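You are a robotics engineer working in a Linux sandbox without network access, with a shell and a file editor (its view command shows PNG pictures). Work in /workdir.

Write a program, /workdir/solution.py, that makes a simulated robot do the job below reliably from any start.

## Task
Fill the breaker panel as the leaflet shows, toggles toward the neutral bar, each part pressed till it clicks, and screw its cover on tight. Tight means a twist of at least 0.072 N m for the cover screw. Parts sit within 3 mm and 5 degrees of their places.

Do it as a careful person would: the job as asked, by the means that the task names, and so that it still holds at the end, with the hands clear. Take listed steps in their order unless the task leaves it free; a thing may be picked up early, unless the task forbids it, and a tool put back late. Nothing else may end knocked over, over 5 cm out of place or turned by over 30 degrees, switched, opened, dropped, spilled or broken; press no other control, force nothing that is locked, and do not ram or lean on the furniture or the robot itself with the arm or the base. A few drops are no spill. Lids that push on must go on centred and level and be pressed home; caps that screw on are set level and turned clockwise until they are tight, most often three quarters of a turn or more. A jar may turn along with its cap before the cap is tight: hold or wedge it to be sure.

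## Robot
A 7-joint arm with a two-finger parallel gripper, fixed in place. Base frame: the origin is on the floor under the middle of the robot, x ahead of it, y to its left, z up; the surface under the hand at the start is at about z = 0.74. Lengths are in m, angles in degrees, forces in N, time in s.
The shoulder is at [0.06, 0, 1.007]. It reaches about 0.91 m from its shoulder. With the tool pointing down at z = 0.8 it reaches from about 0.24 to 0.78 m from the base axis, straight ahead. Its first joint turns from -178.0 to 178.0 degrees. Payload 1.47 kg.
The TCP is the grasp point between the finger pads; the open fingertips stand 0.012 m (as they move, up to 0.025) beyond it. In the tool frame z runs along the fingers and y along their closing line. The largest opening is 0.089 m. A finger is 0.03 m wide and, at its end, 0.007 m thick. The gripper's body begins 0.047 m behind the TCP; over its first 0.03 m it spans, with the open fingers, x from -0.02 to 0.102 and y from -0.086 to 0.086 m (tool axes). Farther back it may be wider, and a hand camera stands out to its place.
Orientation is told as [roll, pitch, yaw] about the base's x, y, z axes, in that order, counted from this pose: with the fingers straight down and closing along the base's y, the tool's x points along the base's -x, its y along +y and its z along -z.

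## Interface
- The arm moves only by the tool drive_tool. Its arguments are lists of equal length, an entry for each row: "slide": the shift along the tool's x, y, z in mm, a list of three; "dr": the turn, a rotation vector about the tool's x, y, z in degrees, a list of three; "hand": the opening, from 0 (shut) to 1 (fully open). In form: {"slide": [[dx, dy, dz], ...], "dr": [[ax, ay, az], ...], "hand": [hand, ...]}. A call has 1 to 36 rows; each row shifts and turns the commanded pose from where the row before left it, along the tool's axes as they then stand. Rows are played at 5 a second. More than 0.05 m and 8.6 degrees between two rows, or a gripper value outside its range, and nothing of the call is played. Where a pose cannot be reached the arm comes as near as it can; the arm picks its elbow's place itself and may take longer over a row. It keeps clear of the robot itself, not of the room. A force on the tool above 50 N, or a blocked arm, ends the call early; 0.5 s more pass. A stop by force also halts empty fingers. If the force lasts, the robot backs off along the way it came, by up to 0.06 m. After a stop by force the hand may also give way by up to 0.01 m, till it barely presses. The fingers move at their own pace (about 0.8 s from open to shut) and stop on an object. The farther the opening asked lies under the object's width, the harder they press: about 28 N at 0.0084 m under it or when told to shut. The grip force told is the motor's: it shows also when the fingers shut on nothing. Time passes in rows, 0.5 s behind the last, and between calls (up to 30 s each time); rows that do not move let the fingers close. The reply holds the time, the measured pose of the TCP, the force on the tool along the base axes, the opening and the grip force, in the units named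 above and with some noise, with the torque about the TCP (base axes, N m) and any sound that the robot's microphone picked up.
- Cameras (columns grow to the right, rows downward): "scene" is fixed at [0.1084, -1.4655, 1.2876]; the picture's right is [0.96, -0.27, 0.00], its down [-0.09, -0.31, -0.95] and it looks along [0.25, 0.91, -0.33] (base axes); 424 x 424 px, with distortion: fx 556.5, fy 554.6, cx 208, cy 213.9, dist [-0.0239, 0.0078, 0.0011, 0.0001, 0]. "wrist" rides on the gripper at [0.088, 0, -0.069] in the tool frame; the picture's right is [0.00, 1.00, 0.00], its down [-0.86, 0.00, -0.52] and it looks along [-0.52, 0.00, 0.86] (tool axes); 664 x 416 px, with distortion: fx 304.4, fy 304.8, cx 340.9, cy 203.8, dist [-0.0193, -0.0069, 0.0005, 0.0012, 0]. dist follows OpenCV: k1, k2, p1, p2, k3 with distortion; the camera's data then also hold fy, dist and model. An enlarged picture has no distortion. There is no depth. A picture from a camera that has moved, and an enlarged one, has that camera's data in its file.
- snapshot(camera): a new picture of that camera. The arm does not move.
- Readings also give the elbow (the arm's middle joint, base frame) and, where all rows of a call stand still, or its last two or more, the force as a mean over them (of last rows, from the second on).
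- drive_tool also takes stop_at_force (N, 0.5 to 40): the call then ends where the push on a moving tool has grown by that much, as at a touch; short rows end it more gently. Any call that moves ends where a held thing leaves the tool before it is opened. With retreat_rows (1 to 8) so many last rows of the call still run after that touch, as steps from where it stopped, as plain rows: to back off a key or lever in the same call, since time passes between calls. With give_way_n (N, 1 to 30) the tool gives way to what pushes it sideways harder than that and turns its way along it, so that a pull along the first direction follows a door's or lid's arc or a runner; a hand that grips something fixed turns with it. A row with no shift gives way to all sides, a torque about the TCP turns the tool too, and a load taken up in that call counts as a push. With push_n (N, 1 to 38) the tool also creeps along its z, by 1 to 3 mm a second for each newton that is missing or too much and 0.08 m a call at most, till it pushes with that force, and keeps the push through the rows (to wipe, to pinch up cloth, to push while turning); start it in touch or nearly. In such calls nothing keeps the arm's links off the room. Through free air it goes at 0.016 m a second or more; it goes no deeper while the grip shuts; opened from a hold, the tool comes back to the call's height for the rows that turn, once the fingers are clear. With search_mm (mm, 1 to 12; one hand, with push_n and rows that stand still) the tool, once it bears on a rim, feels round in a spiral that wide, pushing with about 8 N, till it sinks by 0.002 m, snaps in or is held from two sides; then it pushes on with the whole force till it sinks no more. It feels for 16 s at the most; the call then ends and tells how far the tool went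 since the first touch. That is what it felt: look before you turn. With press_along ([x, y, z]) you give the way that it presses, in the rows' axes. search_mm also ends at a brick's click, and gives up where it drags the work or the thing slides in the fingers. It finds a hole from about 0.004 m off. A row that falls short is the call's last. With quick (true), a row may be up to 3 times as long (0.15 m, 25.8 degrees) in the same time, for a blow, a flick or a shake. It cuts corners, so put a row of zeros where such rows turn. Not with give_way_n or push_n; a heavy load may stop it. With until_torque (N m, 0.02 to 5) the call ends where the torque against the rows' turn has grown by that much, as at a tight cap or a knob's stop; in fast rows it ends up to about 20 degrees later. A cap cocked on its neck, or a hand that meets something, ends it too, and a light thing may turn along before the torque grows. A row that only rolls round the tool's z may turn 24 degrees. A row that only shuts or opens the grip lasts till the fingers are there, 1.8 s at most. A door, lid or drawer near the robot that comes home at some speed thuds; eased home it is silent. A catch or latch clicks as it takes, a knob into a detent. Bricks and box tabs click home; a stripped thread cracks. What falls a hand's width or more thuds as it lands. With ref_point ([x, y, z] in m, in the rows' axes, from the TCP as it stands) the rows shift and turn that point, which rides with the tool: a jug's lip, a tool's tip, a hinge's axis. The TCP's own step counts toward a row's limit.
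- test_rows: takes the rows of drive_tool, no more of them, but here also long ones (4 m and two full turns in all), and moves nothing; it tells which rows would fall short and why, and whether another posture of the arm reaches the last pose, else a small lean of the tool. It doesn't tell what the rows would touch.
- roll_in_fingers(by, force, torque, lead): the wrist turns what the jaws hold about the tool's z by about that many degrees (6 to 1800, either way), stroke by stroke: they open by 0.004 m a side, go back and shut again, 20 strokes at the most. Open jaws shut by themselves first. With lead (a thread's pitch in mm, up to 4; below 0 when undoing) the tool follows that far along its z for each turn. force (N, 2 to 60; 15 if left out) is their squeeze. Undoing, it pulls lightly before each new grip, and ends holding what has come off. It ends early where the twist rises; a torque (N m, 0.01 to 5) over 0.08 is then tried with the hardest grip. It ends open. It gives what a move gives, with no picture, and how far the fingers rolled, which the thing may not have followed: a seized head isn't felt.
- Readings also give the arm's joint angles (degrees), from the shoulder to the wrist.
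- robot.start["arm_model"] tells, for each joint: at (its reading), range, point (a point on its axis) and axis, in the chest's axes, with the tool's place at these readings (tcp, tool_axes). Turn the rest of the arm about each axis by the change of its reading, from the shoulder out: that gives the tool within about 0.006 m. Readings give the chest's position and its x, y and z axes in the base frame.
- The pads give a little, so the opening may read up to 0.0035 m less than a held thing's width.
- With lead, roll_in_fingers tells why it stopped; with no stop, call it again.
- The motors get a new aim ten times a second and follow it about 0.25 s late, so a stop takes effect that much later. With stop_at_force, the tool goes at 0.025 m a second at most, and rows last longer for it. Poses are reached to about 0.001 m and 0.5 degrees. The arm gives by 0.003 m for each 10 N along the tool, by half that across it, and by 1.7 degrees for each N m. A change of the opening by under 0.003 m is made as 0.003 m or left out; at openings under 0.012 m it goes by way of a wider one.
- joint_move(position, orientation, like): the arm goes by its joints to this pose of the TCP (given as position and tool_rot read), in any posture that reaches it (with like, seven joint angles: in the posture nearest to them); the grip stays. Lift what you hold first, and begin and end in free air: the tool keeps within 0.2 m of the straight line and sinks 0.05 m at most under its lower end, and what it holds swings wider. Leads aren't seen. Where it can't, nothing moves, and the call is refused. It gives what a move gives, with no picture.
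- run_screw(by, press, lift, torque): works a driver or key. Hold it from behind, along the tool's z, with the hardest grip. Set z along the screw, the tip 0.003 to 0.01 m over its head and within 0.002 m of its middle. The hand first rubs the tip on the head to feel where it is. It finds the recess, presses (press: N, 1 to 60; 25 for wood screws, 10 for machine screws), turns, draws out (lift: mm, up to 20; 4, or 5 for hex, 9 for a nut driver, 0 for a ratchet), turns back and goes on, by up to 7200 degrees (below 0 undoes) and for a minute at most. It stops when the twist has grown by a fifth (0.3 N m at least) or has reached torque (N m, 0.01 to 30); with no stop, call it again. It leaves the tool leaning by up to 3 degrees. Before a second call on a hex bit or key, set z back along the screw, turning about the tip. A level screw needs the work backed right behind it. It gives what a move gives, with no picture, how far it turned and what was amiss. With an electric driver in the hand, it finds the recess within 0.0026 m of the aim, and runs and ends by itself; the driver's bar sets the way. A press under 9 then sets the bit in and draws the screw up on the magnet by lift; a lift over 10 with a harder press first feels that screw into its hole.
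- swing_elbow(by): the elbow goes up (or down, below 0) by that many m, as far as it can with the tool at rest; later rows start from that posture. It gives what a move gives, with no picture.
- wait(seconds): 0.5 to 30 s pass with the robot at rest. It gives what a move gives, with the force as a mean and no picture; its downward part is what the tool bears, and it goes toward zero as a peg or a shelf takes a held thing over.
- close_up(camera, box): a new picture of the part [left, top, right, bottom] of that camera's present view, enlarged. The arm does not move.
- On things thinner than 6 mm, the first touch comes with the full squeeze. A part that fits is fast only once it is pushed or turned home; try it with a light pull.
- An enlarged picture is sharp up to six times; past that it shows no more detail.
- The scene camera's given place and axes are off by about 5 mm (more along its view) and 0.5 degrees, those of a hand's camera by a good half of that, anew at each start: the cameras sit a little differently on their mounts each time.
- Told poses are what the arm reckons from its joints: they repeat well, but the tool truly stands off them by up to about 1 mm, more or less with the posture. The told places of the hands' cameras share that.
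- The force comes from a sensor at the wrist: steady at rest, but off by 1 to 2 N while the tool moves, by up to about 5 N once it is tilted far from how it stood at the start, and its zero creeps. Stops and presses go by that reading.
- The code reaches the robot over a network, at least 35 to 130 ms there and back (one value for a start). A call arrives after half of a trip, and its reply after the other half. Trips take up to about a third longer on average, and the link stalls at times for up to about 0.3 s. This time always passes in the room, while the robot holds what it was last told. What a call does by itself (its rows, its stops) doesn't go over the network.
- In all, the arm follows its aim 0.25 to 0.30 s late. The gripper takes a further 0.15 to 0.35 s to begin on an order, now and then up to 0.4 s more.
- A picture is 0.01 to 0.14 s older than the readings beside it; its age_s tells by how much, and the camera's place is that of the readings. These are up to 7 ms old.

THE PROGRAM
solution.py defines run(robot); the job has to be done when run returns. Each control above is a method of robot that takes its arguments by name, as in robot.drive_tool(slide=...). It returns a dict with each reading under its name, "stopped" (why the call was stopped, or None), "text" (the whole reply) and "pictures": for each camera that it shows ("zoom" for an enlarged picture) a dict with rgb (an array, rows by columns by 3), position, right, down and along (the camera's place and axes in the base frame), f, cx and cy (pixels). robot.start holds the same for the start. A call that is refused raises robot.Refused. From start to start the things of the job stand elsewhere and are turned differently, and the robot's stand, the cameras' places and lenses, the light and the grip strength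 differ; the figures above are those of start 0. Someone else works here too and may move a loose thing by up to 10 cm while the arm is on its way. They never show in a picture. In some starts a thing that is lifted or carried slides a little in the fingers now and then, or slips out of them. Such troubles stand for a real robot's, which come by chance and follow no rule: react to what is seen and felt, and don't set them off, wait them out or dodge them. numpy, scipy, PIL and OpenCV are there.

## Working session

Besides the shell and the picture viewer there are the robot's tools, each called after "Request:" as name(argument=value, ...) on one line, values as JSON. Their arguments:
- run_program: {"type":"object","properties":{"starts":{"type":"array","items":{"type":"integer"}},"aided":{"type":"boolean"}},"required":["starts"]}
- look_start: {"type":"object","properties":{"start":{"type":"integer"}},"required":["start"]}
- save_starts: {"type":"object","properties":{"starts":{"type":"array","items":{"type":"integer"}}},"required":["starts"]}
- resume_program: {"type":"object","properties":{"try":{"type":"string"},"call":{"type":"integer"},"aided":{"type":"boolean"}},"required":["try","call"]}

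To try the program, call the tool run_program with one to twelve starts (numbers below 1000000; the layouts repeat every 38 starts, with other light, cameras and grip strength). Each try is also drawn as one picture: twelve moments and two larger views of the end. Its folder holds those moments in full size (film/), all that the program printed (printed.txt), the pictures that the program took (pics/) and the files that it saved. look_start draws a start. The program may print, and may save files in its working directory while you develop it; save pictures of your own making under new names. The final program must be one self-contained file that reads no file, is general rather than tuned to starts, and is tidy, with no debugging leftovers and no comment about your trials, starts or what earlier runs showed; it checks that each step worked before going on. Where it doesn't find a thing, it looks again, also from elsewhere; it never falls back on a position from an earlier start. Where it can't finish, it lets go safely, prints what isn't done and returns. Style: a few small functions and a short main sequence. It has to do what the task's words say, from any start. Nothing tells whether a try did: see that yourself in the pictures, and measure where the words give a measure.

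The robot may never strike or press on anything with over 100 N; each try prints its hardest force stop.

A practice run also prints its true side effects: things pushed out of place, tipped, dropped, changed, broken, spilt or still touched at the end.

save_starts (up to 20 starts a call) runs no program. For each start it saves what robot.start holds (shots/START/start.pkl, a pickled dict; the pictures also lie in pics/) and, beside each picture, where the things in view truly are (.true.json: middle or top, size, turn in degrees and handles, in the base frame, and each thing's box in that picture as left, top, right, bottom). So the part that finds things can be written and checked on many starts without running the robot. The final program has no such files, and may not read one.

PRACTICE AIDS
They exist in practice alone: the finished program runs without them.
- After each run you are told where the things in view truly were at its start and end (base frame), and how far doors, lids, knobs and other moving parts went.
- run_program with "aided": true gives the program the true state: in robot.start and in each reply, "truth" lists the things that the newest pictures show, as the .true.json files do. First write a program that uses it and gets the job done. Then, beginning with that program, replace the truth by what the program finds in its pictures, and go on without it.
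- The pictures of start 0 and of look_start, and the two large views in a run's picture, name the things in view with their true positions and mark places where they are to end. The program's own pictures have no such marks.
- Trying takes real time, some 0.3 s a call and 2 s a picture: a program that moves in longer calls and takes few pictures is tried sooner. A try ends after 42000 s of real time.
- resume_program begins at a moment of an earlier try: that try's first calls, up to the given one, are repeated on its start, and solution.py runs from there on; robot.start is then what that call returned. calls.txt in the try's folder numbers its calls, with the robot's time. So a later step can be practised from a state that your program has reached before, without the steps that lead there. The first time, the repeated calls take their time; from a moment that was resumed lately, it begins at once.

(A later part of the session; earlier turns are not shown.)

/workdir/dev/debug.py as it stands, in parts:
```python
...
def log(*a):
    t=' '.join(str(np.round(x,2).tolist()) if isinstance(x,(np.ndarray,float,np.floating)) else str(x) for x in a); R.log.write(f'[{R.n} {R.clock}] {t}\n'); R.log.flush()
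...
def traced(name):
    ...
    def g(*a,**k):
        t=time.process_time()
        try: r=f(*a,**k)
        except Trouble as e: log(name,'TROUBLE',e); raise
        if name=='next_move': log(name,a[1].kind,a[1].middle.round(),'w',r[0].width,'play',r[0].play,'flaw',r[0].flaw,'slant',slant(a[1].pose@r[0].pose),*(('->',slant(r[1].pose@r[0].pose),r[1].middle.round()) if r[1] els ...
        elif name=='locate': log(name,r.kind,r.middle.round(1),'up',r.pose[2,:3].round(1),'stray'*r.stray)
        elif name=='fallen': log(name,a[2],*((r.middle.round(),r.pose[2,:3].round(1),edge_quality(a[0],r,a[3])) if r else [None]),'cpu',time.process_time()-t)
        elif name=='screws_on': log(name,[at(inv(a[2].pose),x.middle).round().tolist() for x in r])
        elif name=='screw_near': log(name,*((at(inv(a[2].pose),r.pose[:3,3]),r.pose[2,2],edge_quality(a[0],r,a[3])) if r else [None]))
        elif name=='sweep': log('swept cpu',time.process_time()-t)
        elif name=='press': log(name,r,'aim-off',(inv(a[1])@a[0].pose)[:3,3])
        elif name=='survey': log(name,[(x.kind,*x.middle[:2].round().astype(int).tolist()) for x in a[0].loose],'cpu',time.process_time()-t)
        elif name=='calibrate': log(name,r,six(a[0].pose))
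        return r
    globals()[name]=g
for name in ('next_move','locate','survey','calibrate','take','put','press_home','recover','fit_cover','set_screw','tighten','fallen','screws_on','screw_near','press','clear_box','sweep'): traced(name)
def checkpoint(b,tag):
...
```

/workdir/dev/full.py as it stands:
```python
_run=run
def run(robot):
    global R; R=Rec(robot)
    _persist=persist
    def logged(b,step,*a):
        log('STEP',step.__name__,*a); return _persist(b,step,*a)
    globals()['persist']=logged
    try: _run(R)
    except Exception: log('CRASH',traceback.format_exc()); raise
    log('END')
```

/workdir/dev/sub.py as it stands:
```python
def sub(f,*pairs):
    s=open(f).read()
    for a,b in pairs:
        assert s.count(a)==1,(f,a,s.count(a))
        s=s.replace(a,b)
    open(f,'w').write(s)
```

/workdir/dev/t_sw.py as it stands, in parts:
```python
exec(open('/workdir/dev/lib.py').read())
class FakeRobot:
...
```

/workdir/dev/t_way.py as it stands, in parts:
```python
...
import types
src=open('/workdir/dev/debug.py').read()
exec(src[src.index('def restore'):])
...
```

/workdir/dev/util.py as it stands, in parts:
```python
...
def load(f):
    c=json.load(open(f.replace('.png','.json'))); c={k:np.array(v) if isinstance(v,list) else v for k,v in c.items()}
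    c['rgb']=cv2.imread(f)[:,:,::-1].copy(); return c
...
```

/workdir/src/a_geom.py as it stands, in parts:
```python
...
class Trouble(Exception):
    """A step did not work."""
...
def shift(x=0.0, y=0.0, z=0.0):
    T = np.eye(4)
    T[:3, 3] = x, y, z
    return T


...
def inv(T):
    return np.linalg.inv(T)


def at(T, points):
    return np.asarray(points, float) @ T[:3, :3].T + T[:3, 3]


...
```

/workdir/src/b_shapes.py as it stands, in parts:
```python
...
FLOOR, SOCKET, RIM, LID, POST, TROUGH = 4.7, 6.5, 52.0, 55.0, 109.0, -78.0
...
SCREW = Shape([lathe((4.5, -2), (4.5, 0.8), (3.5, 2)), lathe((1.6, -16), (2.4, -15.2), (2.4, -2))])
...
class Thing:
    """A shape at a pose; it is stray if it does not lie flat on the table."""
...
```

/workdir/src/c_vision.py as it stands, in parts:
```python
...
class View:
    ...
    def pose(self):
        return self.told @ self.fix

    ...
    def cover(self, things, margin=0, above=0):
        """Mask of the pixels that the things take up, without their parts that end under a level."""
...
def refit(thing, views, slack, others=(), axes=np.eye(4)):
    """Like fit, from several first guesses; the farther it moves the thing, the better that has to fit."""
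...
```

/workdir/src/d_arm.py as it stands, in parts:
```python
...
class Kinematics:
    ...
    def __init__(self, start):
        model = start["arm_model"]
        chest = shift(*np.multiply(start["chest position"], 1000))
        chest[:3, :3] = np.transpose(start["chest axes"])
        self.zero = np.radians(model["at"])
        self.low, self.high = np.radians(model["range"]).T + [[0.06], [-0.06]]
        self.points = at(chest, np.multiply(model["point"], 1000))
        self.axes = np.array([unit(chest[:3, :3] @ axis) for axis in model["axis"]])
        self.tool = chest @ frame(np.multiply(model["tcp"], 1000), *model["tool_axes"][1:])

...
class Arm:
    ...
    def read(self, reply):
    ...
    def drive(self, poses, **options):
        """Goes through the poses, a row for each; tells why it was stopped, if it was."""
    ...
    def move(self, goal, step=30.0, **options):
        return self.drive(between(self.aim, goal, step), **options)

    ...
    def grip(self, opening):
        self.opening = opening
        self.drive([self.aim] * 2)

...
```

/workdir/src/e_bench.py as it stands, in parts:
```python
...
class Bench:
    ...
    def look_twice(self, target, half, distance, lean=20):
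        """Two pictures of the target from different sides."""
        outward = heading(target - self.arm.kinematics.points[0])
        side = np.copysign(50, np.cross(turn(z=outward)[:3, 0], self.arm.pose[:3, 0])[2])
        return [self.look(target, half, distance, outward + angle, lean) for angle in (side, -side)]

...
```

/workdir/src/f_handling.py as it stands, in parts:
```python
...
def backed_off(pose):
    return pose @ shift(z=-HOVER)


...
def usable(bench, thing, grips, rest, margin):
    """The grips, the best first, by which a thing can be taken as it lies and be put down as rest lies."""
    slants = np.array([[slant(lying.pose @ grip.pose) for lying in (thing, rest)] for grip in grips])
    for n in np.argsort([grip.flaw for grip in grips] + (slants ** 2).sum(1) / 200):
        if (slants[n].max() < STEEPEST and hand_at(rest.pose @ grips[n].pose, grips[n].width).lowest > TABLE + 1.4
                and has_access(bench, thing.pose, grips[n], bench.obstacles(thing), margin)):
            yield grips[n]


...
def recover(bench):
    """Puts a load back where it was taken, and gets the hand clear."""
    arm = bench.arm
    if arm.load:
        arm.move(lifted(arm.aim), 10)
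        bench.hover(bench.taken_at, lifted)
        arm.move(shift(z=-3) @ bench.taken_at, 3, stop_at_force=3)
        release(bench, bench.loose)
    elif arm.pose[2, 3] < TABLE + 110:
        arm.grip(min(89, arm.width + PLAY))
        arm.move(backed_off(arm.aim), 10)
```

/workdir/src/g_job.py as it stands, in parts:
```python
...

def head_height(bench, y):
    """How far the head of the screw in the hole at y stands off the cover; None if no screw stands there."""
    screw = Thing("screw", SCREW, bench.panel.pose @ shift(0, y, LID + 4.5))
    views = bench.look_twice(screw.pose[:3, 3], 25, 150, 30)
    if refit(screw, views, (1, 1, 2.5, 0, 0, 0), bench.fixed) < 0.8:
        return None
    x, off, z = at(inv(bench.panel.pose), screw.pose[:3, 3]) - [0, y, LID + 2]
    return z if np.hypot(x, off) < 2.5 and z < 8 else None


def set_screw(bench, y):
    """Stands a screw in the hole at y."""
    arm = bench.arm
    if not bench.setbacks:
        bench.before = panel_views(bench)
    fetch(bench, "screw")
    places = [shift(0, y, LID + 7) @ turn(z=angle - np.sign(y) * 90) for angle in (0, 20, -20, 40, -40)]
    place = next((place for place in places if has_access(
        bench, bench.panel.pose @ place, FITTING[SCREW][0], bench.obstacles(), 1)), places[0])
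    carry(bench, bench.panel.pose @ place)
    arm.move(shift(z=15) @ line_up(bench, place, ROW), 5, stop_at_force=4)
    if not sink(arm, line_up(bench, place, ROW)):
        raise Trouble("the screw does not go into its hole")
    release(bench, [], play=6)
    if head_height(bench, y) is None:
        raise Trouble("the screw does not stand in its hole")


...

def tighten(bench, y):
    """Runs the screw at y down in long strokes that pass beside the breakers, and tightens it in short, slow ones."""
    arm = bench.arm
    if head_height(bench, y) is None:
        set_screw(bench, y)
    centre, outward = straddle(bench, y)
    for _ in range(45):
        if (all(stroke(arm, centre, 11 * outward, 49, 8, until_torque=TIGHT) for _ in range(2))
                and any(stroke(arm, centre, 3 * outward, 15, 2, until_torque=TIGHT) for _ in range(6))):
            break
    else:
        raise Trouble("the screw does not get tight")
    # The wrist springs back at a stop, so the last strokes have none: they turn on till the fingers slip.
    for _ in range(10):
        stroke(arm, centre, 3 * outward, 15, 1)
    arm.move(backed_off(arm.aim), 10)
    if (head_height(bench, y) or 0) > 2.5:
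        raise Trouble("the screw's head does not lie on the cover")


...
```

```bash
cd /workdir; cat > dev/box.sh <<'E'
for r in "$@"; do echo $r; cat $r/log.txt | grep -E "screws_on|screw_near|swept|next_move screw|TROUBLE|DROP" | sed -E 's/^\[([0-9]+) [0-9.]+\] /\1:/; s/(0\.[0-9]{2})[0-9]+/\1/; s/cpu.*//; s/next_move TROUBLE.*//; s/take TROUBLE.*/MISS/; s/[0-9]+:screws_on \[\[.*//; s/screw_near //; s/next_move screw.* play/grip/; s/->.*//; s/\.[0-9]+,/,/g' | tr '\n' '|' | sed -E 's/\|[0-9]*:?\|/|/g; s/\|+/|/g'; echo; done
E
sh dev/box.sh runs/047_*
```

```text
runs/047_start38
44:screws_on []|48:[31, -161, 5.0] 0.17 0.89|48:grip 5 flaw 1.38 slant 0.0 |64:[41, -213, 5.51] 0.17 0.88|64:grip 12.0 flaw 0.0 slant 0.0 |75:DROP [-103, 108, 58.0]|96:[-66, 89, 9.83] 0.18 0.93|96:grip 5 flaw 0.38 slant 0.0 |121:screws_on []|125:[-193, -218, 5.0] 0.17 0.87|125:grip 12.0 flaw 0.0 slant 0.0 |136:DROP [-103, 65, 58.0]|155:[-103, 50, 9.44] 0.15 0.92|164:swept |164:clear_box TROUBLE the screw part could not be gripped where it lay|196:[-99, 69, 9.85] 0.18 0.88|205:swept |205:clear_box TROUBLE the screw part could not be gripped where it lay|237:[-96, 75, 9.45] 0.15 0.93|237:grip 15 flaw 25.28 slant 0.0 |262:screws_on []|
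runs/047_start40
49:screws_on []|53:[51, -250, 5.0] 0.17 0.92|53:grip 12.0 flaw 0.0 slant 0.0 |64:DROP [-76, 108, 58.0]|84:[-86, 86, 9.92] 0.19 0.91|84:grip 5 flaw 0.47 slant 0.0 |109:screws_on []|113:[-48, -335, 5.0] 0.17 0.94|113:grip 12.0 flaw 0.0 slant 0.0 |124:DROP [-103, -108, 58.0]|144:[-91, -80, 9.78] 0.18 0.97|144:grip 5 flaw 0.93 slant 0.0 |169:screws_on []|
runs/047_start42
|64:[36, -106, 9.58] 0.17 0.68|73:swept |73:clear_box TROUBLE the screw part could not be gripped where it lay|118:[37, -89, 11.47] 0.29 0.87|118:grip 5 flaw 7.76 slant 0.0 |143:screws_on []|147:[-212, -188, 5.0] 0.17 0.81|147:grip 12.0 flaw 0.0 slant 0.0 |158:DROP [53, -108, 58.0]|178:[58, -90, 10.07] 0.2 0.87|178:grip 15 flaw 9.37 slant 0.0 |203:screws_on []|207:[-39, 239, 5.26] 0.17 0.89|207:grip 12.0 flaw 0.0 slant 0.0 |238:[47, 300, 5.0] 0.17 0.85|238:grip 12.0 flaw 0.0 slant 0.0 |249:DROP [-103, -108, 58.0]|268:[-83, -67, 10.33] 0.22 0.82|268:grip 12 flaw 18.3 slant 12.0 |293:screws_on []|
runs/047_start44
44:screws_on []|48:[22, -155, 5.0] 0.17 0.93|48:grip 5 flaw 0.79 slant 0.0 |64:[63, -193, 4.63] 0.17 0.75|64:grip 12.0 flaw 0.0 slant 0.0 |75:DROP [-66, 108, 58.0]|94:[-44, 116, 13.12] 0.41 0.74|94:grip 14 flaw 8.75 slant 0.0 |119:screws_on []|123:[123, -130, 5.0] 0.17 0.93|123:grip 12.0 flaw 0.0 slant 0.0 |134:DROP [53, -108, 58.0]|154:[39, -104, 10.16] 0.2 0.81|163:swept |163:clear_box TROUBLE the screw part could not be gripped where it lay|197:[38, -95, 9.72] 0.17 0.87|206:swept |206:clear_box TROUBLE the screw part could not be gripped where it lay|238:[41, -88, 10.09] 0.2 0.92|238:grip 14 flaw 8.4 slant 0.0 |263:screws_on []|
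runs/047_start45
44:screws_on []|48:[-7, -176, 5.0] 0.17 0.93|48:grip 5 flaw 1.09 slant 0.0 |64:[12, -220, 5.56] 0.17 0.92|64:grip 12.0 flaw 0.0 slant 0.0 |75:DROP [53, 85, 58.0]|95:[29, 105, 10.07] 0.2 0.83|110:swept |110:clear_box TROUBLE the screw part could not be gripped where it lay|142:[54, 65, 9.74] 0.17 0.87|142:grip 15 flaw 8.31 slant 0.0 |167:screws_on []|171:[-36, -421, 5.0] 0.17 0.85|171:grip 5 flaw 1.12 slant 0.0 |177:MISS|199:[-112, 184, 5.0] 0.17 0.85|199:grip 12.0 flaw 0.0 slant 0.0 |210:DROP [26, 108, 58.0]|230:[18, 99, 12.25] -0.27 0.76|239:swept |239:clear_box TROUBLE the screw part could not be gripped where it lay|271:[16, 98, 6.77] -1.0 0.98|286:swept |286:clear_box TROUBLE the screw part could not be gripped where it lay|318:[17, 95, 12.45] -1.0 0.67|327:swept |327:clear_box TROUBLE the screw part could not be gripped where it lay|359:[15, 98, 9.63] -0.51 0.91|374:swept |374:clear_box TROUBLE the screw part could not be gripped where it lay|406:[36, 95, 9.89] 0.19 0.92|415:swept |415:clear_box TROUBLE the screw part could not be gripped where it lay|448:[39, 92, 9.45] 0.15 0.93|448:grip 14 flaw 8.68 slant 0.0 |454:MISS|454:clear_box TROUBLE the fingers missed the screw part|490:[41, 86, 10.37] 0.22 0.91|490:grip 15 flaw 9.49 slant 0.0 |515:screws_on []|
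runs/047_start52
|50:[18, -50, 11.91] 0.21 0.88|65:swept |65:clear_box TROUBLE the screw part could not be gripped where it lay|110:[0, -51, 11.96] 0.21 0.97|110:grip 12 flaw 21.25 slant 24.0 |141:screws_on []|145:[-167, -215, 5.0] 0.17 0.86|145:grip 12.0 flaw 0.0 slant 0.0 |156:DROP [53, -108, 58.0]|176:[33, -100, 10.69] 0.24 0.92|185:swept |185:clear_box TROUBLE the screw part could not be gripped where it lay|217:[37, -89, 11.63] 0.31 0.92|217:grip 5 flaw 1.76 slant 0.0 |242:screws_on []|246:[49, 187, 5.0] 0.17 0.91|246:grip 12.0 flaw 0.0 slant 0.0 |257:DROP [-103, 108, 58.0]|276:[-71, 70, 10.24] 0.17 0.87|276:grip 8 flaw 4.12 slant 0.0 |301:screws_on []|
runs/047_start80
|64:[36, -106, 9.41] 0.11 0.77|73:swept |73:clear_box TROUBLE the screw part could not be gripped where it lay|119:[38, -93, 10.17] 0.18 0.91|119:grip 8 flaw 20.43 slant 12.0 |125:MISS|125:clear_box TROUBLE the fingers missed the screw part|159:[39, -98, 9.98] 0.18 0.92|159:grip 6 flaw 18.2 slant 12.0 |165:MISS|165:clear_box TROUBLE the fingers missed the screw part|213:[40, -103, 9.44] 0.14 0.91|222:swept |222:clear_box TROUBLE the screw part could not be gripped where it lay|268:[41, -83, 12.99] 0.4 0.79|268:grip 7 flaw 14.22 slant 16.0 |274:MISS|274:clear_box TROUBLE the fingers missed the screw part|309:[40, -86, 9.92] 0.19 0.88|309:grip 6 flaw 4.75 slant 0.0 |334:screws_on []|338:[-212, -188, 5.0] 0.17 0.86|338:grip 12.0 flaw 0.0 slant 0.0 |349:DROP [-103, -80, 58.0]|368:[-100, -114, 7.57] -1.0 0.93|383:swept |383:clear_box TROUBLE the screw part could not be gripped where it lay|428:[-94, -107, 10.8] 0.25 0.89|428:grip 5 flaw 13.28 slant 8.0 |434:MISS|434:clear_box TROUBLE the fingers missed the screw part|481:[-90, -109, 11.3] 0.28 0.89|481:grip 6 flaw 10.67 slant 8.0 |506:screws_on []|510:[-27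, 244, 5.0] 0.17 0.69|510:grip 12.0 flaw 0.0 slant 0.0 |521:DROP [-92, -108, 58.0]|540:[-41, -86, 6.83] -1.0 0.95|540:grip 5 flaw 14.24 slant 0.0 |565:screws_on []|
runs/047_start88
|50:[-96, -42, 9.51] 0.16 0.93|59:swept |59:clear_box TROUBLE the screw part could not be gripped where it lay|91:[-93, -68, 10.07] 0.2 0.93|91:grip 5 flaw 18.5 slant 0.0 |116:screws_on []|120:[-85, -317, 5.0] 0.17 0.92|120:grip 12.0 flaw 0.0 slant 0.0 |131:DROP [53, -108, 58.0]|151:[18, -104, 9.32] 0.07 0.93|166:swept |166:clear_box TROUBLE the screw part could not be gripped where it lay|198:[23, -96, 9.94] 0.19 0.89|213:swept |213:clear_box TROUBLE the screw part could not be gripped where it lay|245:[29, -108, 13.08] 0.24 0.74|260:swept |260:clear_box TROUBLE the screw part could not be gripped where it lay|293:[51, -85, 9.76] 0.18 0.91|293:grip 6 flaw 3.77 slant 0.0 |318:screws_on []|322:[-203, 185, 5.0] 0.17 0.76|322:grip 12.0 flaw 0.0 slant 0.0 |353:[-74, -296, 5.0] 0.17 0.93|353:grip 12.0 flaw 0.0 slant 0.0 |364:DROP [-59, -108, 58.0]|383:[-94, -84, 10.05] 0.2 0.92|383:grip 5 flaw 1.17 slant 0.0 |408:screws_on []|
```

```bash
cd /workdir; for s in 38 39 41 43 51 52 55 88; do echo "$s: $(cat runs/046_start$s/printed.txt | sed 's/Trouble: //' | tr '\n' ' ')"; done; grep -E "STEP (tighten|set_screw)|TROUBLE|head_height" runs/046_start52/log.txt | tail -22 | cut -c1-150; grep -n -B6 -A2 "no clear way" runs/046_start51/log.txt | dev/F 170 | head -40
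```

```text
38: the red part has slipped out. the green part is not where it was. the blue part has slipped out. the cover part has slipped out. The panel is filled and closed. 
39: no screw part is in sight. The panel is filled and closed. 
41: no screw part is in sight. The panel is filled and closed. 
43: the blue part has slipped out. The panel is filled and closed. 
51: no clear way for the arm. no clear way for the arm. The panel is filled and closed. 
52: the screw part could not be gripped where it lay. the red part has slipped out. the white part is not where it was. the red part has shifted in the fingers. the red part has slipped out. the screw's head does not lie on the cover. the screw's head does not lie on the cover. The panel is filled and closed. 
55: the red part has slipped out. The panel is filled and closed. 
88: the screw part could not be gripped where it lay. the screw part could not be gripped where it lay. the green part has slipped out. The panel is filled and closed. 
[65 143.6] next_move TROUBLE the screw part could not be gripped where it lay
[226 531.9] put TROUBLE the red part has slipped out
[318 724.1] take TROUBLE the white part is not where it was
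[464 1015.2] put TROUBLE the red part has shifted in the fingers
[469 1032.2] recover TROUBLE the red part has slipped out
[538 1174.5] STEP set_screw 109.0
[591 1267.9] fit head_height screw q 0.99 [-0.4, -0.1, 3.3, 0.0, 0.0, -0.0]
[591 1267.9] STEP set_screw -109.0
[645 1362.3] fit head_height screw q 0.99 [0.2, 0.3, 3.2, 0.0, 0.0, -0.0]
[645 1362.3] STEP tighten 109.0
[649 1366.7] fit head_height screw q 1.0 [0.1, 0.6, 4.3, 0.0, 0.0, -0.0]
[833 1768.5] fit head_height screw q 0.97 [-0.4, 0.0, 0.0, 0.0, 0.0, -0.0]
[863 1814.7] fit head_height screw q 0.96 [-0.2, 0.1, 0.5, 0.0, 0.0, -0.0]
[937 1981.5] fit head_height screw q 0.98 [-0.1, -0.1, 0.1, 0.0, 0.0, -0.0]
[967 2029.2] fit head_height screw q 0.97 [0.1, 0.4, -1.1, 0.0, 0.0, -0.0]
[1046 2204.1] fit head_height screw q 0.98 [-0.2, -0.1, -0.1, 0.0, 0.0, -0.0]
[1046 2204.1] STEP tighten -109.0
[1050 2208.4] fit head_height screw q 0.98 [0.6, 0.6, 3.0, 0.0, 0.0, -0.0]
[1239 2616.4] fit head_height screw q 0.98 [0.3, 0.5, -1.4, 0.0, 0.0, -0.0]
158-   test_rows row 8 (row 8 row 8: joint 5 at its end 
159-[147 267.4] glide False cpu 1.48
160-   refused joint_move it found no way there; nothing moved
161-   refused joint_move it found no way there; nothing moved
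162-   refused joint_move it found no way there; nothing moved
163-   refused joint_move it found no way there; nothing moved
164:[147 267.4] take TROUBLE no clear way for the arm
165-  148 271.0 drive2  [244.2, 294.3, 817.6] [-0.2, 44.8, -138.6] F[0.18, -0.29, 0.35] w88.9 
166-  149 271.8 drive8  [244.2, 294.3, 817.7] [-0.2, 44.8, -138.6] F[0.1, -0.2, 0.3] w88.9 ['out of reach, approached as far as the arm can: row 1 (row 1']
--
195-  179 328.4 joint0  [325.3, 251.6, 856.6] [24.6, 29.5, -138.5] F[-0.2, -0.1, 0.0] w84.0 
196-   refused joint_move it found no way there; nothing moved
197-  180 329.8 joint0  [312.3, 276.2, 843.1] [19.3, 41.8, -135.0] F[0.0, 0.0, 0.5] w84.0 
198-   refused joint_move it found no way there; nothing moved
199-  181 330.9 joint0  [285.0, 287.2, 831.6] [11.4, 44.9, -135.8] F[0.3, -0.1, 0.5] w84.0 
200-   refused joint_move it found no way there; nothing moved
201:[181 330.9] take TROUBLE no clear way for the arm
202-  182 332.3 drive2  [285.0, 287.2, 831.4] [11.4, 44.9, -135.8] F[0.23, -0.2, 0.56] w88.9 
203-  183 336.0 drive8  [238.2, 261.2, 883.6] [11.5, 44.9, -135.8] F[0.0, -0.4, 0.2] w88.9 
```

```bash
cd /workdir; sed -n '143,215p' runs/046_start51/log.txt | sed -E 's/ M\[[^]]*\]//; s/ F\[[^]]*\]//' | cut -c1-175 | uniq -c | cut -c6-
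```

```text
 1   136 259.8 drive2  [237.3, 365.7, 909.1] [-0.1, 18.0, 135.1] w84.5 J[63, -2, 9, 129, -18, 63, 127] 
 1    refused joint_move it found no way there; nothing moved
 1   137 262.2 joint0  [156.2, 412.6, 861.0] [-17.3, 4.5, -176.2] w84.5 J[49, -9, 30, 152, 15, 19, 61] 
 1    refused joint_move it found no way there; nothing moved
 1   138 263.7 joint0  [189.9, 386.1, 858.0] [-21.1, 22.6, -161.1] w84.5 J[42, -12, 39, 163, 30, -3, 30] 
 1    refused joint_move it found no way there; nothing moved
 1   139 264.8 joint0  [220.6, 355.8, 862.5] [-15.4, 34.2, -152.5] w84.5 J[39, -14, 43, 169, 38, -14, 13] 
 1    refused joint_move it found no way there; nothing moved
 1   141 267.4 drive7  [244.3, 294.0, 817.5] [-0.1, 44.8, -138.6] w84.5 J[45, 12, 38, 176, 42, -54, -2] 
 1 [141 267.4] glide False cpu 0.05
 3    test_rows row 7 (row 7 row 7: joint 5 at its end 
 3    test_rows row 8 (row 8 row 8: joint 5 at its end 
 1 [147 267.4] glide False cpu 1.48
 4    refused joint_move it found no way there; nothing moved
 1 [147 267.4] take TROUBLE no clear way for the arm
 1   148 271.0 drive2  [244.2, 294.3, 817.6] [-0.2, 44.8, -138.6] w88.9 J[45, 12, 38, 176, 42, -54, -2] 
 1   149 271.8 drive8  [244.2, 294.3, 817.7] [-0.2, 44.8, -138.6] w88.9 J[45, 12, 38, 176, 42, -54, -2] ['out of reach, approached as far as the arm can: row 1 (row 1']
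 1   150 273.8 drive2  [244.2, 294.3, 817.6] [-0.2, 44.8, -138.6] w0.0 J[45, 12, 38, 176, 42, -54, -2] 
 1   151 277.3 joint0  [24.0, 547.7, 1076.8] [-0.1, 18.0, -134.6] w0.0 J[93, 4, 6, 98, -16, 68, 59] 
 1   153 279.4 joint0  [210.7, 688.2, 1058.8] [-7.0, 28.4, -137.7] w0.0 J[83, 26, -3, 78, -13, 50, 42] 
 1   155 281.1 joint0  [497.0, 484.1, 1077.6] [-0.2, 18.3, -134.9] w0.0 J[48, 21, 0, 78, -1, 63, 3] 
 1   157 284.0 joint0  [293.7, 279.8, 1077.1] [0.0, 18.3, -134.9] w0.0 J[51, -37, 0, 138, -2, 62, 7] 
 1   159 287.0 joint0  [563.2, 11.8, 1076.6] [-0.2, 18.0, -134.9] w0.0 J[-3, -5, -1, 109, 15, 65, -54] 
 1   161 289.2 joint0  [704.0, 193.4, 1058.7] [5.9, 28.7, -132.5] w0.0 J[8, 18, 7, 89, 11, 46, -37] 
 1 [162 289.2] survey [('cover', 111, 618), ('red', 619, 189), ('green', 588, -29), ('white', 381, 208), ('red', 481, 190), ('blue', 808, 60), ('red', 280, 323), ('clutter', 695,
 1   163 301.7 joint0  [239.0, 278.7, 908.7] [0.0, 18.4, -132.6] w0.0 J[57, -37, 2, 165, -4, 33, 14] 
 1   165 305.0 joint0  [279.0, 325.6, 920.0] [-0.1, -4.1, -49.1] w0.0 J[58, -10, 0, 136, -5, 56, -70] 
 1   167 308.3 joint0  [216.8, 290.9, 904.7] [4.4, 21.6, -142.0] w0.0 J[63, -35, 5, 165, -20, 35, 46] 
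 1   169 310.6 joint0  [281.8, 322.6, 920.2] [-0.2, -4.1, 160.7] w0.0 J[54, -11, -1, 136, 5, 56, 70] 
 1 [170 310.6] fit inspect red q 0.88 [0.2, 0.4, 0.0, -0.0, 0.0, -0.3]
 1 [170 310.6] locate red [279.7, 324.4, 752.2] up [0.0, -1.0, 0.0] 
 1 [170 310.6] next_move red [280.0, 324.0, 752.0] w 72 play 12.0 flaw 3.5 slant 45.0 -> 45.0 [210.0, 440.0, 775.0] cpu 0.1
 1   171 312.8 drive2  [281.9, 322.6, 920.2] [-0.2, -4.1, 160.7] w84.0 J[54, -11, -1, 136, 5, 56, 70] 
 1    refused joint_move it found no way there; nothing moved
 1   172 314.7 joint0  [225.6, 384.3, 875.1] [-20.8, 11.2, -169.1] w84.0 J[46, -13, 24, 156, 28, 15, 32] 
 1    refused joint_move it found no way there; nothing moved
 1   173 315.9 joint0  [231.6, 362.3, 866.5] [-18.1, 28.4, -157.9] w84.0 J[40, -15, 38, 165, 39, -6, 13] 
 1    refused joint_move it found no way there; nothing moved
 1   174 317.0 joint0  [242.1, 340.2, 868.3] [-11.6, 37.2, -150.2] w84.0 J[38, -15, 44, 170, 44, -15, 4] 
 1    refused joint_move it found no way there; nothing moved
 1   176 319.4 drive7  [244.3, 294.2, 817.7] [-0.3, 44.8, -139.2] w84.0 J[45, 12, 38, 176, 43, -54, -2] 
 1 [176 319.4] glide False cpu 0.04
 1   178 326.3 drive15  [244.2, 293.3, 910.4] [0.0, 2.9, -138.9] w84.0 J[-10, 27, 87, 121, 146, -60, -127] 
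 1 [178 326.3] glide True cpu 0.77
 1    refused joint_move it found no way there; nothing moved
 1   179 328.4 joint0  [325.3, 251.6, 856.6] [24.6, 29.5, -138.5] w84.0 J[8, 22, 72, 147, 98, -59, -70] 
 1    refused joint_move it found no way there; nothing moved
 1   180 329.8 joint0  [312.3, 276.2, 843.1] [19.3, 41.8, -135.0] w84.0 J[18, 20, 63, 161, 74, -58, -41] 
 1    refused joint_move it found no way there; nothing moved
 1   181 330.9 joint0  [285.0, 287.2, 831.6] [11.4, 44.9, -135.8] w84.0 J[21, 20, 61, 167, 61, -60, -26] 
 1    refused joint_move it found no way there; nothing moved
 1 [181 330.9] take TROUBLE no clear way for the arm
 1   182 332.3 drive2  [285.0, 287.2, 831.4] [11.4, 44.9, -135.8] w88.9 J[21, 20, 61, 167, 61, -60, -26] 
 1   183 336.0 drive8  [238.2, 261.2, 883.6] [11.5, 44.9, -135.8] w88.9 J[65, -12, 37, 170, 95, -37, -39] 
 1   184 338.2 drive2  [238.1, 261.2, 883.7] [11.5, 44.9, -135.8] w0.0 J[65, -12, 37, 170, 95, -37, -39] 
 1   185 341.4 joint0  [95.2, 476.4, 1076.4] [-0.3, 18.1, -134.8] w0.0 J[91, -11, 1, 115, -14, 64, 51] 
 1   187 344.1 joint0  [256.8, 639.7, 1077.1] [0.0, 18.2, -134.8] w0.0 J[78, 27, -4, 68, -8, 70, 32] 
 1   189 345.9 joint0  [525.6, 371.1, 1076.6] [-0.2, 18.1, -135.0] w0.0 J[39, 9, -1, 94, 3, 59, -8] 
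 1   191 347.8 joint0  [363.7, 207.9, 1076.1] [0.2, 18.3, -134.8] w0.0 J[34, -36, -1, 137, 4, 62, -14] 
 1   193 349.7 joint0  [633.5, -60.6, 1076.2] [-0.3, 18.1, -134.9] w0.0 J[-13, 11, 1, 89, 16, 70, -61] 
 1   195 351.0 joint0  [730.1, 91.0, 1059.1] [7.4, 27.7, -131.9] w0.0 J[-1, 20, 7, 85, 14, 50, -49] 
 1 [196 351.0] survey [('cover', 111, 618), ('red', 619, 189), ('green', 588, -29), ('white', 380, 208), ('red', 480, 190), ('blue', 808, 60), ('red', 279, 323), ('clutter', 694,
 1   197 362.9 joint0  [239.5, 278.5, 908.8] [0.1, 18.0, -132.0] w0.0 J[57, -36, 2, 165, -4, 34, 14] 
 1   199 366.3 joint0  [278.2, 325.8, 920.0] [-0.2, -3.9, -49.3] w0.0 J[58, -10, 0, 136, -4, 56, -70] 
 1   201 369.5 joint0  [216.5, 290.3, 904.3] [4.3, 22.0, -142.1] w0.0 J[63, -35, 6, 165, -20, 35, 46] 
 1   203 371.1 joint0  [282.8, 322.8, 920.4] [-0.2, -3.8, 160.8] w0.0 J[54, -11, 0, 136, 4, 55, 70] 
```

```bash
cd /workdir; python3 - <<'E'
import re,glob,pickle,numpy as np,collections
print(pickle.load(open('shots/0/start.pkl','rb'))['arm_model']['range'])
J=[];ref=[]
for f in glob.glob('runs/04[36]_*/log.txt')+glob.glob('runs/039_*/log.txt')+glob.glob('runs/034_*/log.txt'):
    L=open(f).read().split('\n')
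    for i,l in enumerate(L):
        m=re.search(r'J(\[[^]]*\])',l)
        if m:
            j=eval(m[1])
            if j[3]>160: J.append((f[5:16],j[3],j[5],'reach' in l, 'refused' in L[i+1],l.split()[2][:5]))
c=collections.Counter((j[1]//3*3,j[5],j[3],j[4]) for j in J)
for k in sorted(c): print(k,c[k])
E
grep -h "force stop\|above 50\|limit" runs/046_*/log.txt | cut -c1-260 | head
```

```text
[[-175.0, 175.0], [-116.0, 118.0], [-175.0, 175.0], [-3.0, 181.0], [-175.0, 175.0], [-95.0, 178.0], [-175.0, 175.0]]
(159, 'drive', False, False) 18
(159, 'joint', False, False) 39
(159, 'joint', False, True) 1
(162, 'drive', False, False) 49
(162, 'joint', False, False) 40
(162, 'joint', False, True) 2
(165, 'drive', False, False) 24
(165, 'joint', False, False) 65
(165, 'joint', False, True) 2
(168, 'drive', False, False) 14
(168, 'joint', False, False) 15
(168, 'joint', False, True) 3
(171, 'drive', False, False) 13
(171, 'drive', False, True) 1
(171, 'joint', False, False) 5
(174, 'drive', False, False) 9
(174, 'drive', True, False) 1
(174, 'joint', False, False) 4
  359 728.6 drive17 {'stop_at_force': 8} [479.0, 294.6, 826.2] [-1.0, -0.2, -44.8] F[0.1, -0.4, -1.6] M[0.11, 0.02, 0.03] w11.9 J[51, 20, -17, 116, 8, 45, -105] ['stopped in row 17: the force on the tool passed its limit at 50 N (the readings are from after th
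```

```bash
cd /workdir; grep -B8 -A6 "passed its limit" runs/046_start39/log.txt | sed -E 's/ J\[[^]]*\]//' | cut -c1-330; grep -l "passed its limit" runs/*/log.txt | wc -l; grep "passed its limit" runs/0[34]*/log.txt | sed -E 's/ M\[.*\[.stopped//' | cut -c1-220 | tail -20
```

```text
  354 718.8 drive26  [480.1, 295.6, 873.8] [0.0, -0.1, -45.0] F[0.8, 0.5, -3.2] M[-0.11, 0.08, 0.02] w11.9 
[354 718.8] glide True cpu 0.36
[355 718.8] fit check_load cover q 0.94 [-0.4, 1.1, 0.5, -0.0, 0.1, -0.0]
[355 718.8] fit line_up panel q 0.76 [0.1, 0.4, 0.0, 0.0, 0.0, -0.0]
  356 722.2 drive7 {'stop_at_force': 5} [479.1, 295.2, 847.4] [0.1, -0.1, -45.0] F[0.2, 0.0, -3.1] M[-0.02, 0.05, 0.03] w11.9 
[357 722.2] fit check_load cover q 0.97 [0.0, -0.0, -0.0, -0.0, -0.0, -0.0]
[357 722.2] fit line_up panel q 0.84 [-0.1, -0.2, 0.0, 0.0, 0.0, 0.3]
  358 724.6 drive2  [478.7, 295.0, 845.3] [0.0, -0.1, -44.5] F[0.2, 0.0, -3.2] M[-0.02, 0.05, 0.02] w11.9 
  359 728.6 drive17 {'stop_at_force': 8} [479.0, 294.6, 826.2] [-1.0, -0.2, -44.8] F[0.1, -0.4, -1.6] M[0.11, 0.02, 0.03] w11.9 ['stopped in row 17: the force on the tool passed its limit at 50 N (the readings are from after the stop); the commanded pose is now the measured one']
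  360 729.8 drive2  [479.1, 294.6, 826.4] [-1.0, -0.2, -44.8] F[0.19, -0.02, -0.28] M[-0.03, 0.05, 0.02] w17.7 
  361 731.4 drive5  [479.6, 295.8, 901.5] [-1.0, -0.2, -44.8] F[0.1, 0.1, -0.2] M[-0.02, 0.02, 0.02] w17.7 
[361 731.4] STEP set_screw 109.0
  362 733.2 drive2  [480.4, 296.1, 901.6] [-1.0, -0.1, -44.7] F[0.16, 0.02, 0.02] M[-0.01, 0.01, 0.02] w88.7 
  363 734.4 joint0  [497.8, 330.3, 907.9] [-0.2, -10.0, -44.5] F[-0.1, 0.3, 0.3] M[-0.04, 0.0, 0.03] w88.7 
  365 737.2 joint0  [384.7, 356.1, 916.2] [0.1, 18.1, -134.5] F[0.1, 0.2, 0.6] M[-0.06, 0.03, 0.02] w88.7 
8
runs/030_start18/log.txt:  274 494.0 drive14 {'stop_at_force': 2.5} [484.8, -204.8, 819.1] [0.0, 73.1, -90.5] F[-1.4, -1.8, -2.8] M[-0.05, -0.01, -0.05] w8.9 ['stops so far: 1, the hardest at 50 N', 'stopped in row 9: th
runs/032_start47/log.txt:  154 272.2 drive13 {'until_torque': 0.07} [528.5, -144.1, 820.5] [-0.4, 0.0, 41.0] F[2.3, 0.2, 0.1] M[0.04, -0.02, -0.01] w8.8 ['stops so far: 1, the hardest at 50 N', 'stopped in row 13: the fo
runs/032_start85/log.txt:  133 224.4 drive2  [532.2, -140.8, 820.3] [-0.2, 0.2, 74.9] F[2.09, 0.12, 1.26] M[0.05, 0.02, 0.0] w14.8 ['stops so far: 1, the hardest at 50 N', 'stopped in row 2: the force on the tool passed 
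runs/039_start42/log.txt:  278 581.7 drive2  [525.2, -169.6, 779.8] [-0.9, 15.4, -3.9] F[-1.17, 0.74, 1.69] in row 1: the force on the tool passed its limit at 50 N (the readings are from after the stop); the commanded p
runs/039_start46/log.txt:  799 1572.2 drive2  [536.0, 83.4, 821.0] [0.0, 0.1, -105.3] F[-3.16, 0.18, -1.23] in row 1: the force on the tool passed its limit at 50 N (the readings are from after the stop); the commanded p
runs/039_start48/log.txt:  546 1123.6 drive13 {'until_torque': 0.07} [493.0, 136.6, 819.8] [0.0, -0.2, -139.2] F[0.1, 0.0, -0.1] in row 13: the force on the tool passed its limit at 50 N (the readings are from after the 
runs/046_start39/log.txt:  359 728.6 drive17 {'stop_at_force': 8} [479.0, 294.6, 826.2] [-1.0, -0.2, -44.8] F[0.1, -0.4, -1.6] in row 17: the force on the tool passed its limit at 50 N (the readings are from after the st
```

```bash
cd /workdir; cat > dev/x.py <<'E'
import sys,re; sys.path.insert(0,'/workdir/dev')
from sub import sub
sub('src/d_arm.py',("""        self.low, self.high = np.radians(model["range"]).T + [[0.06], [-0.06]]
""","""        self.low, self.high = np.radians(model["range"]).T + [[0.06], [-0.06]]
        self.high[3] -= 0.14  # With the elbow folded right up, the arm is in its own way.
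"""))
sub('src/f_handling.py',("""    for n in np.argsort([grip.flaw for grip in grips] + (slants ** 2).sum(1) / 200):
""","""    whims = bench.rng.uniform(0, 6 * max(0, bench.setbacks - 1), len(grips))
    for n in np.argsort([grip.flaw for grip in grips] + (slants ** 2).sum(1) / 200 + whims):
"""))
sub('src/g_job.py',
('''def head_height(bench, y):
    """How far the head of the screw in the hole at y stands off the cover; None if no screw stands there."""
    screw = Thing("screw", SCREW, bench.panel.pose @ shift(0, y, LID + 4.5))
    views = bench.look_twice(screw.pose[:3, 3], 25, 150, 30)
    if refit(screw, views, (1, 1, 2.5, 0, 0, 0), bench.fixed) < 0.8:
        return None
    x, off, z = at(inv(bench.panel.pose), screw.pose[:3, 3]) - [0, y, LID + 2]
    return z if np.hypot(x, off) < 2.5 and z < 8 else None
''','''def has_screw(bench, y):
    """Whether a screw stands in the hole at y."""
    screw = Thing("screw", SCREW, bench.panel.pose @ shift(0, y, LID + 5.5))
    quality = refit(screw, bench.look_twice(screw.pose[:3, 3], 25, 150, 30), (1, 1, 2.5, 0, 0, 0), bench.fixed)
    x, off, z = at(inv(bench.panel.pose), screw.pose[:3, 3]) - [0, y, LID + 2]
    return quality > 0.8 and np.hypot(x, off) < 2.5 and z < 9
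'''),
("""    if head_height(bench, y) is None:
        raise Trouble("the screw does not stand""","""    if not has_screw(bench, y):
        raise Trouble("the screw does not stand"""),
("""    if head_height(bench, y) is None:
        set_screw""","""    if not has_screw(bench, y):
        set_screw"""),
('''def tighten(bench, y):''','''def head_height(arm, centre, outward):
    """Feels with one fingertip how far the top of a straddled head stands over the cover."""
    over = centre @ shift(5 * outward, 11)
    arm.move(shift(z=14) @ arm.aim)
    arm.drive([shift(z=14) @ over] * 2)
    arm.move(shift(z=-2) @ over, 1, stop_at_force=2)
    return arm.pose[2, 3] - centre[2, 3]


def tighten(bench, y):'''),
("""    arm.move(backed_off(arm.aim), 10)
    if (head_height(bench, y) or 0) > 2.5:
""","""    height = head_height(arm, centre, outward)
    arm.move(backed_off(arm.aim), 10)
    if not 2.5 < height < 5.3:
"""))
sub('dev/debug.py',("elif name=='sweep':","elif name=='head_height': log(name,r)\n        elif name=='sweep':"),("'clear_box','sweep')","'clear_box','sweep','head_height')"))
E
python3 dev/x.py; ./build.sh dev/debug.py dev/full.py
```

```text
(no output)
```

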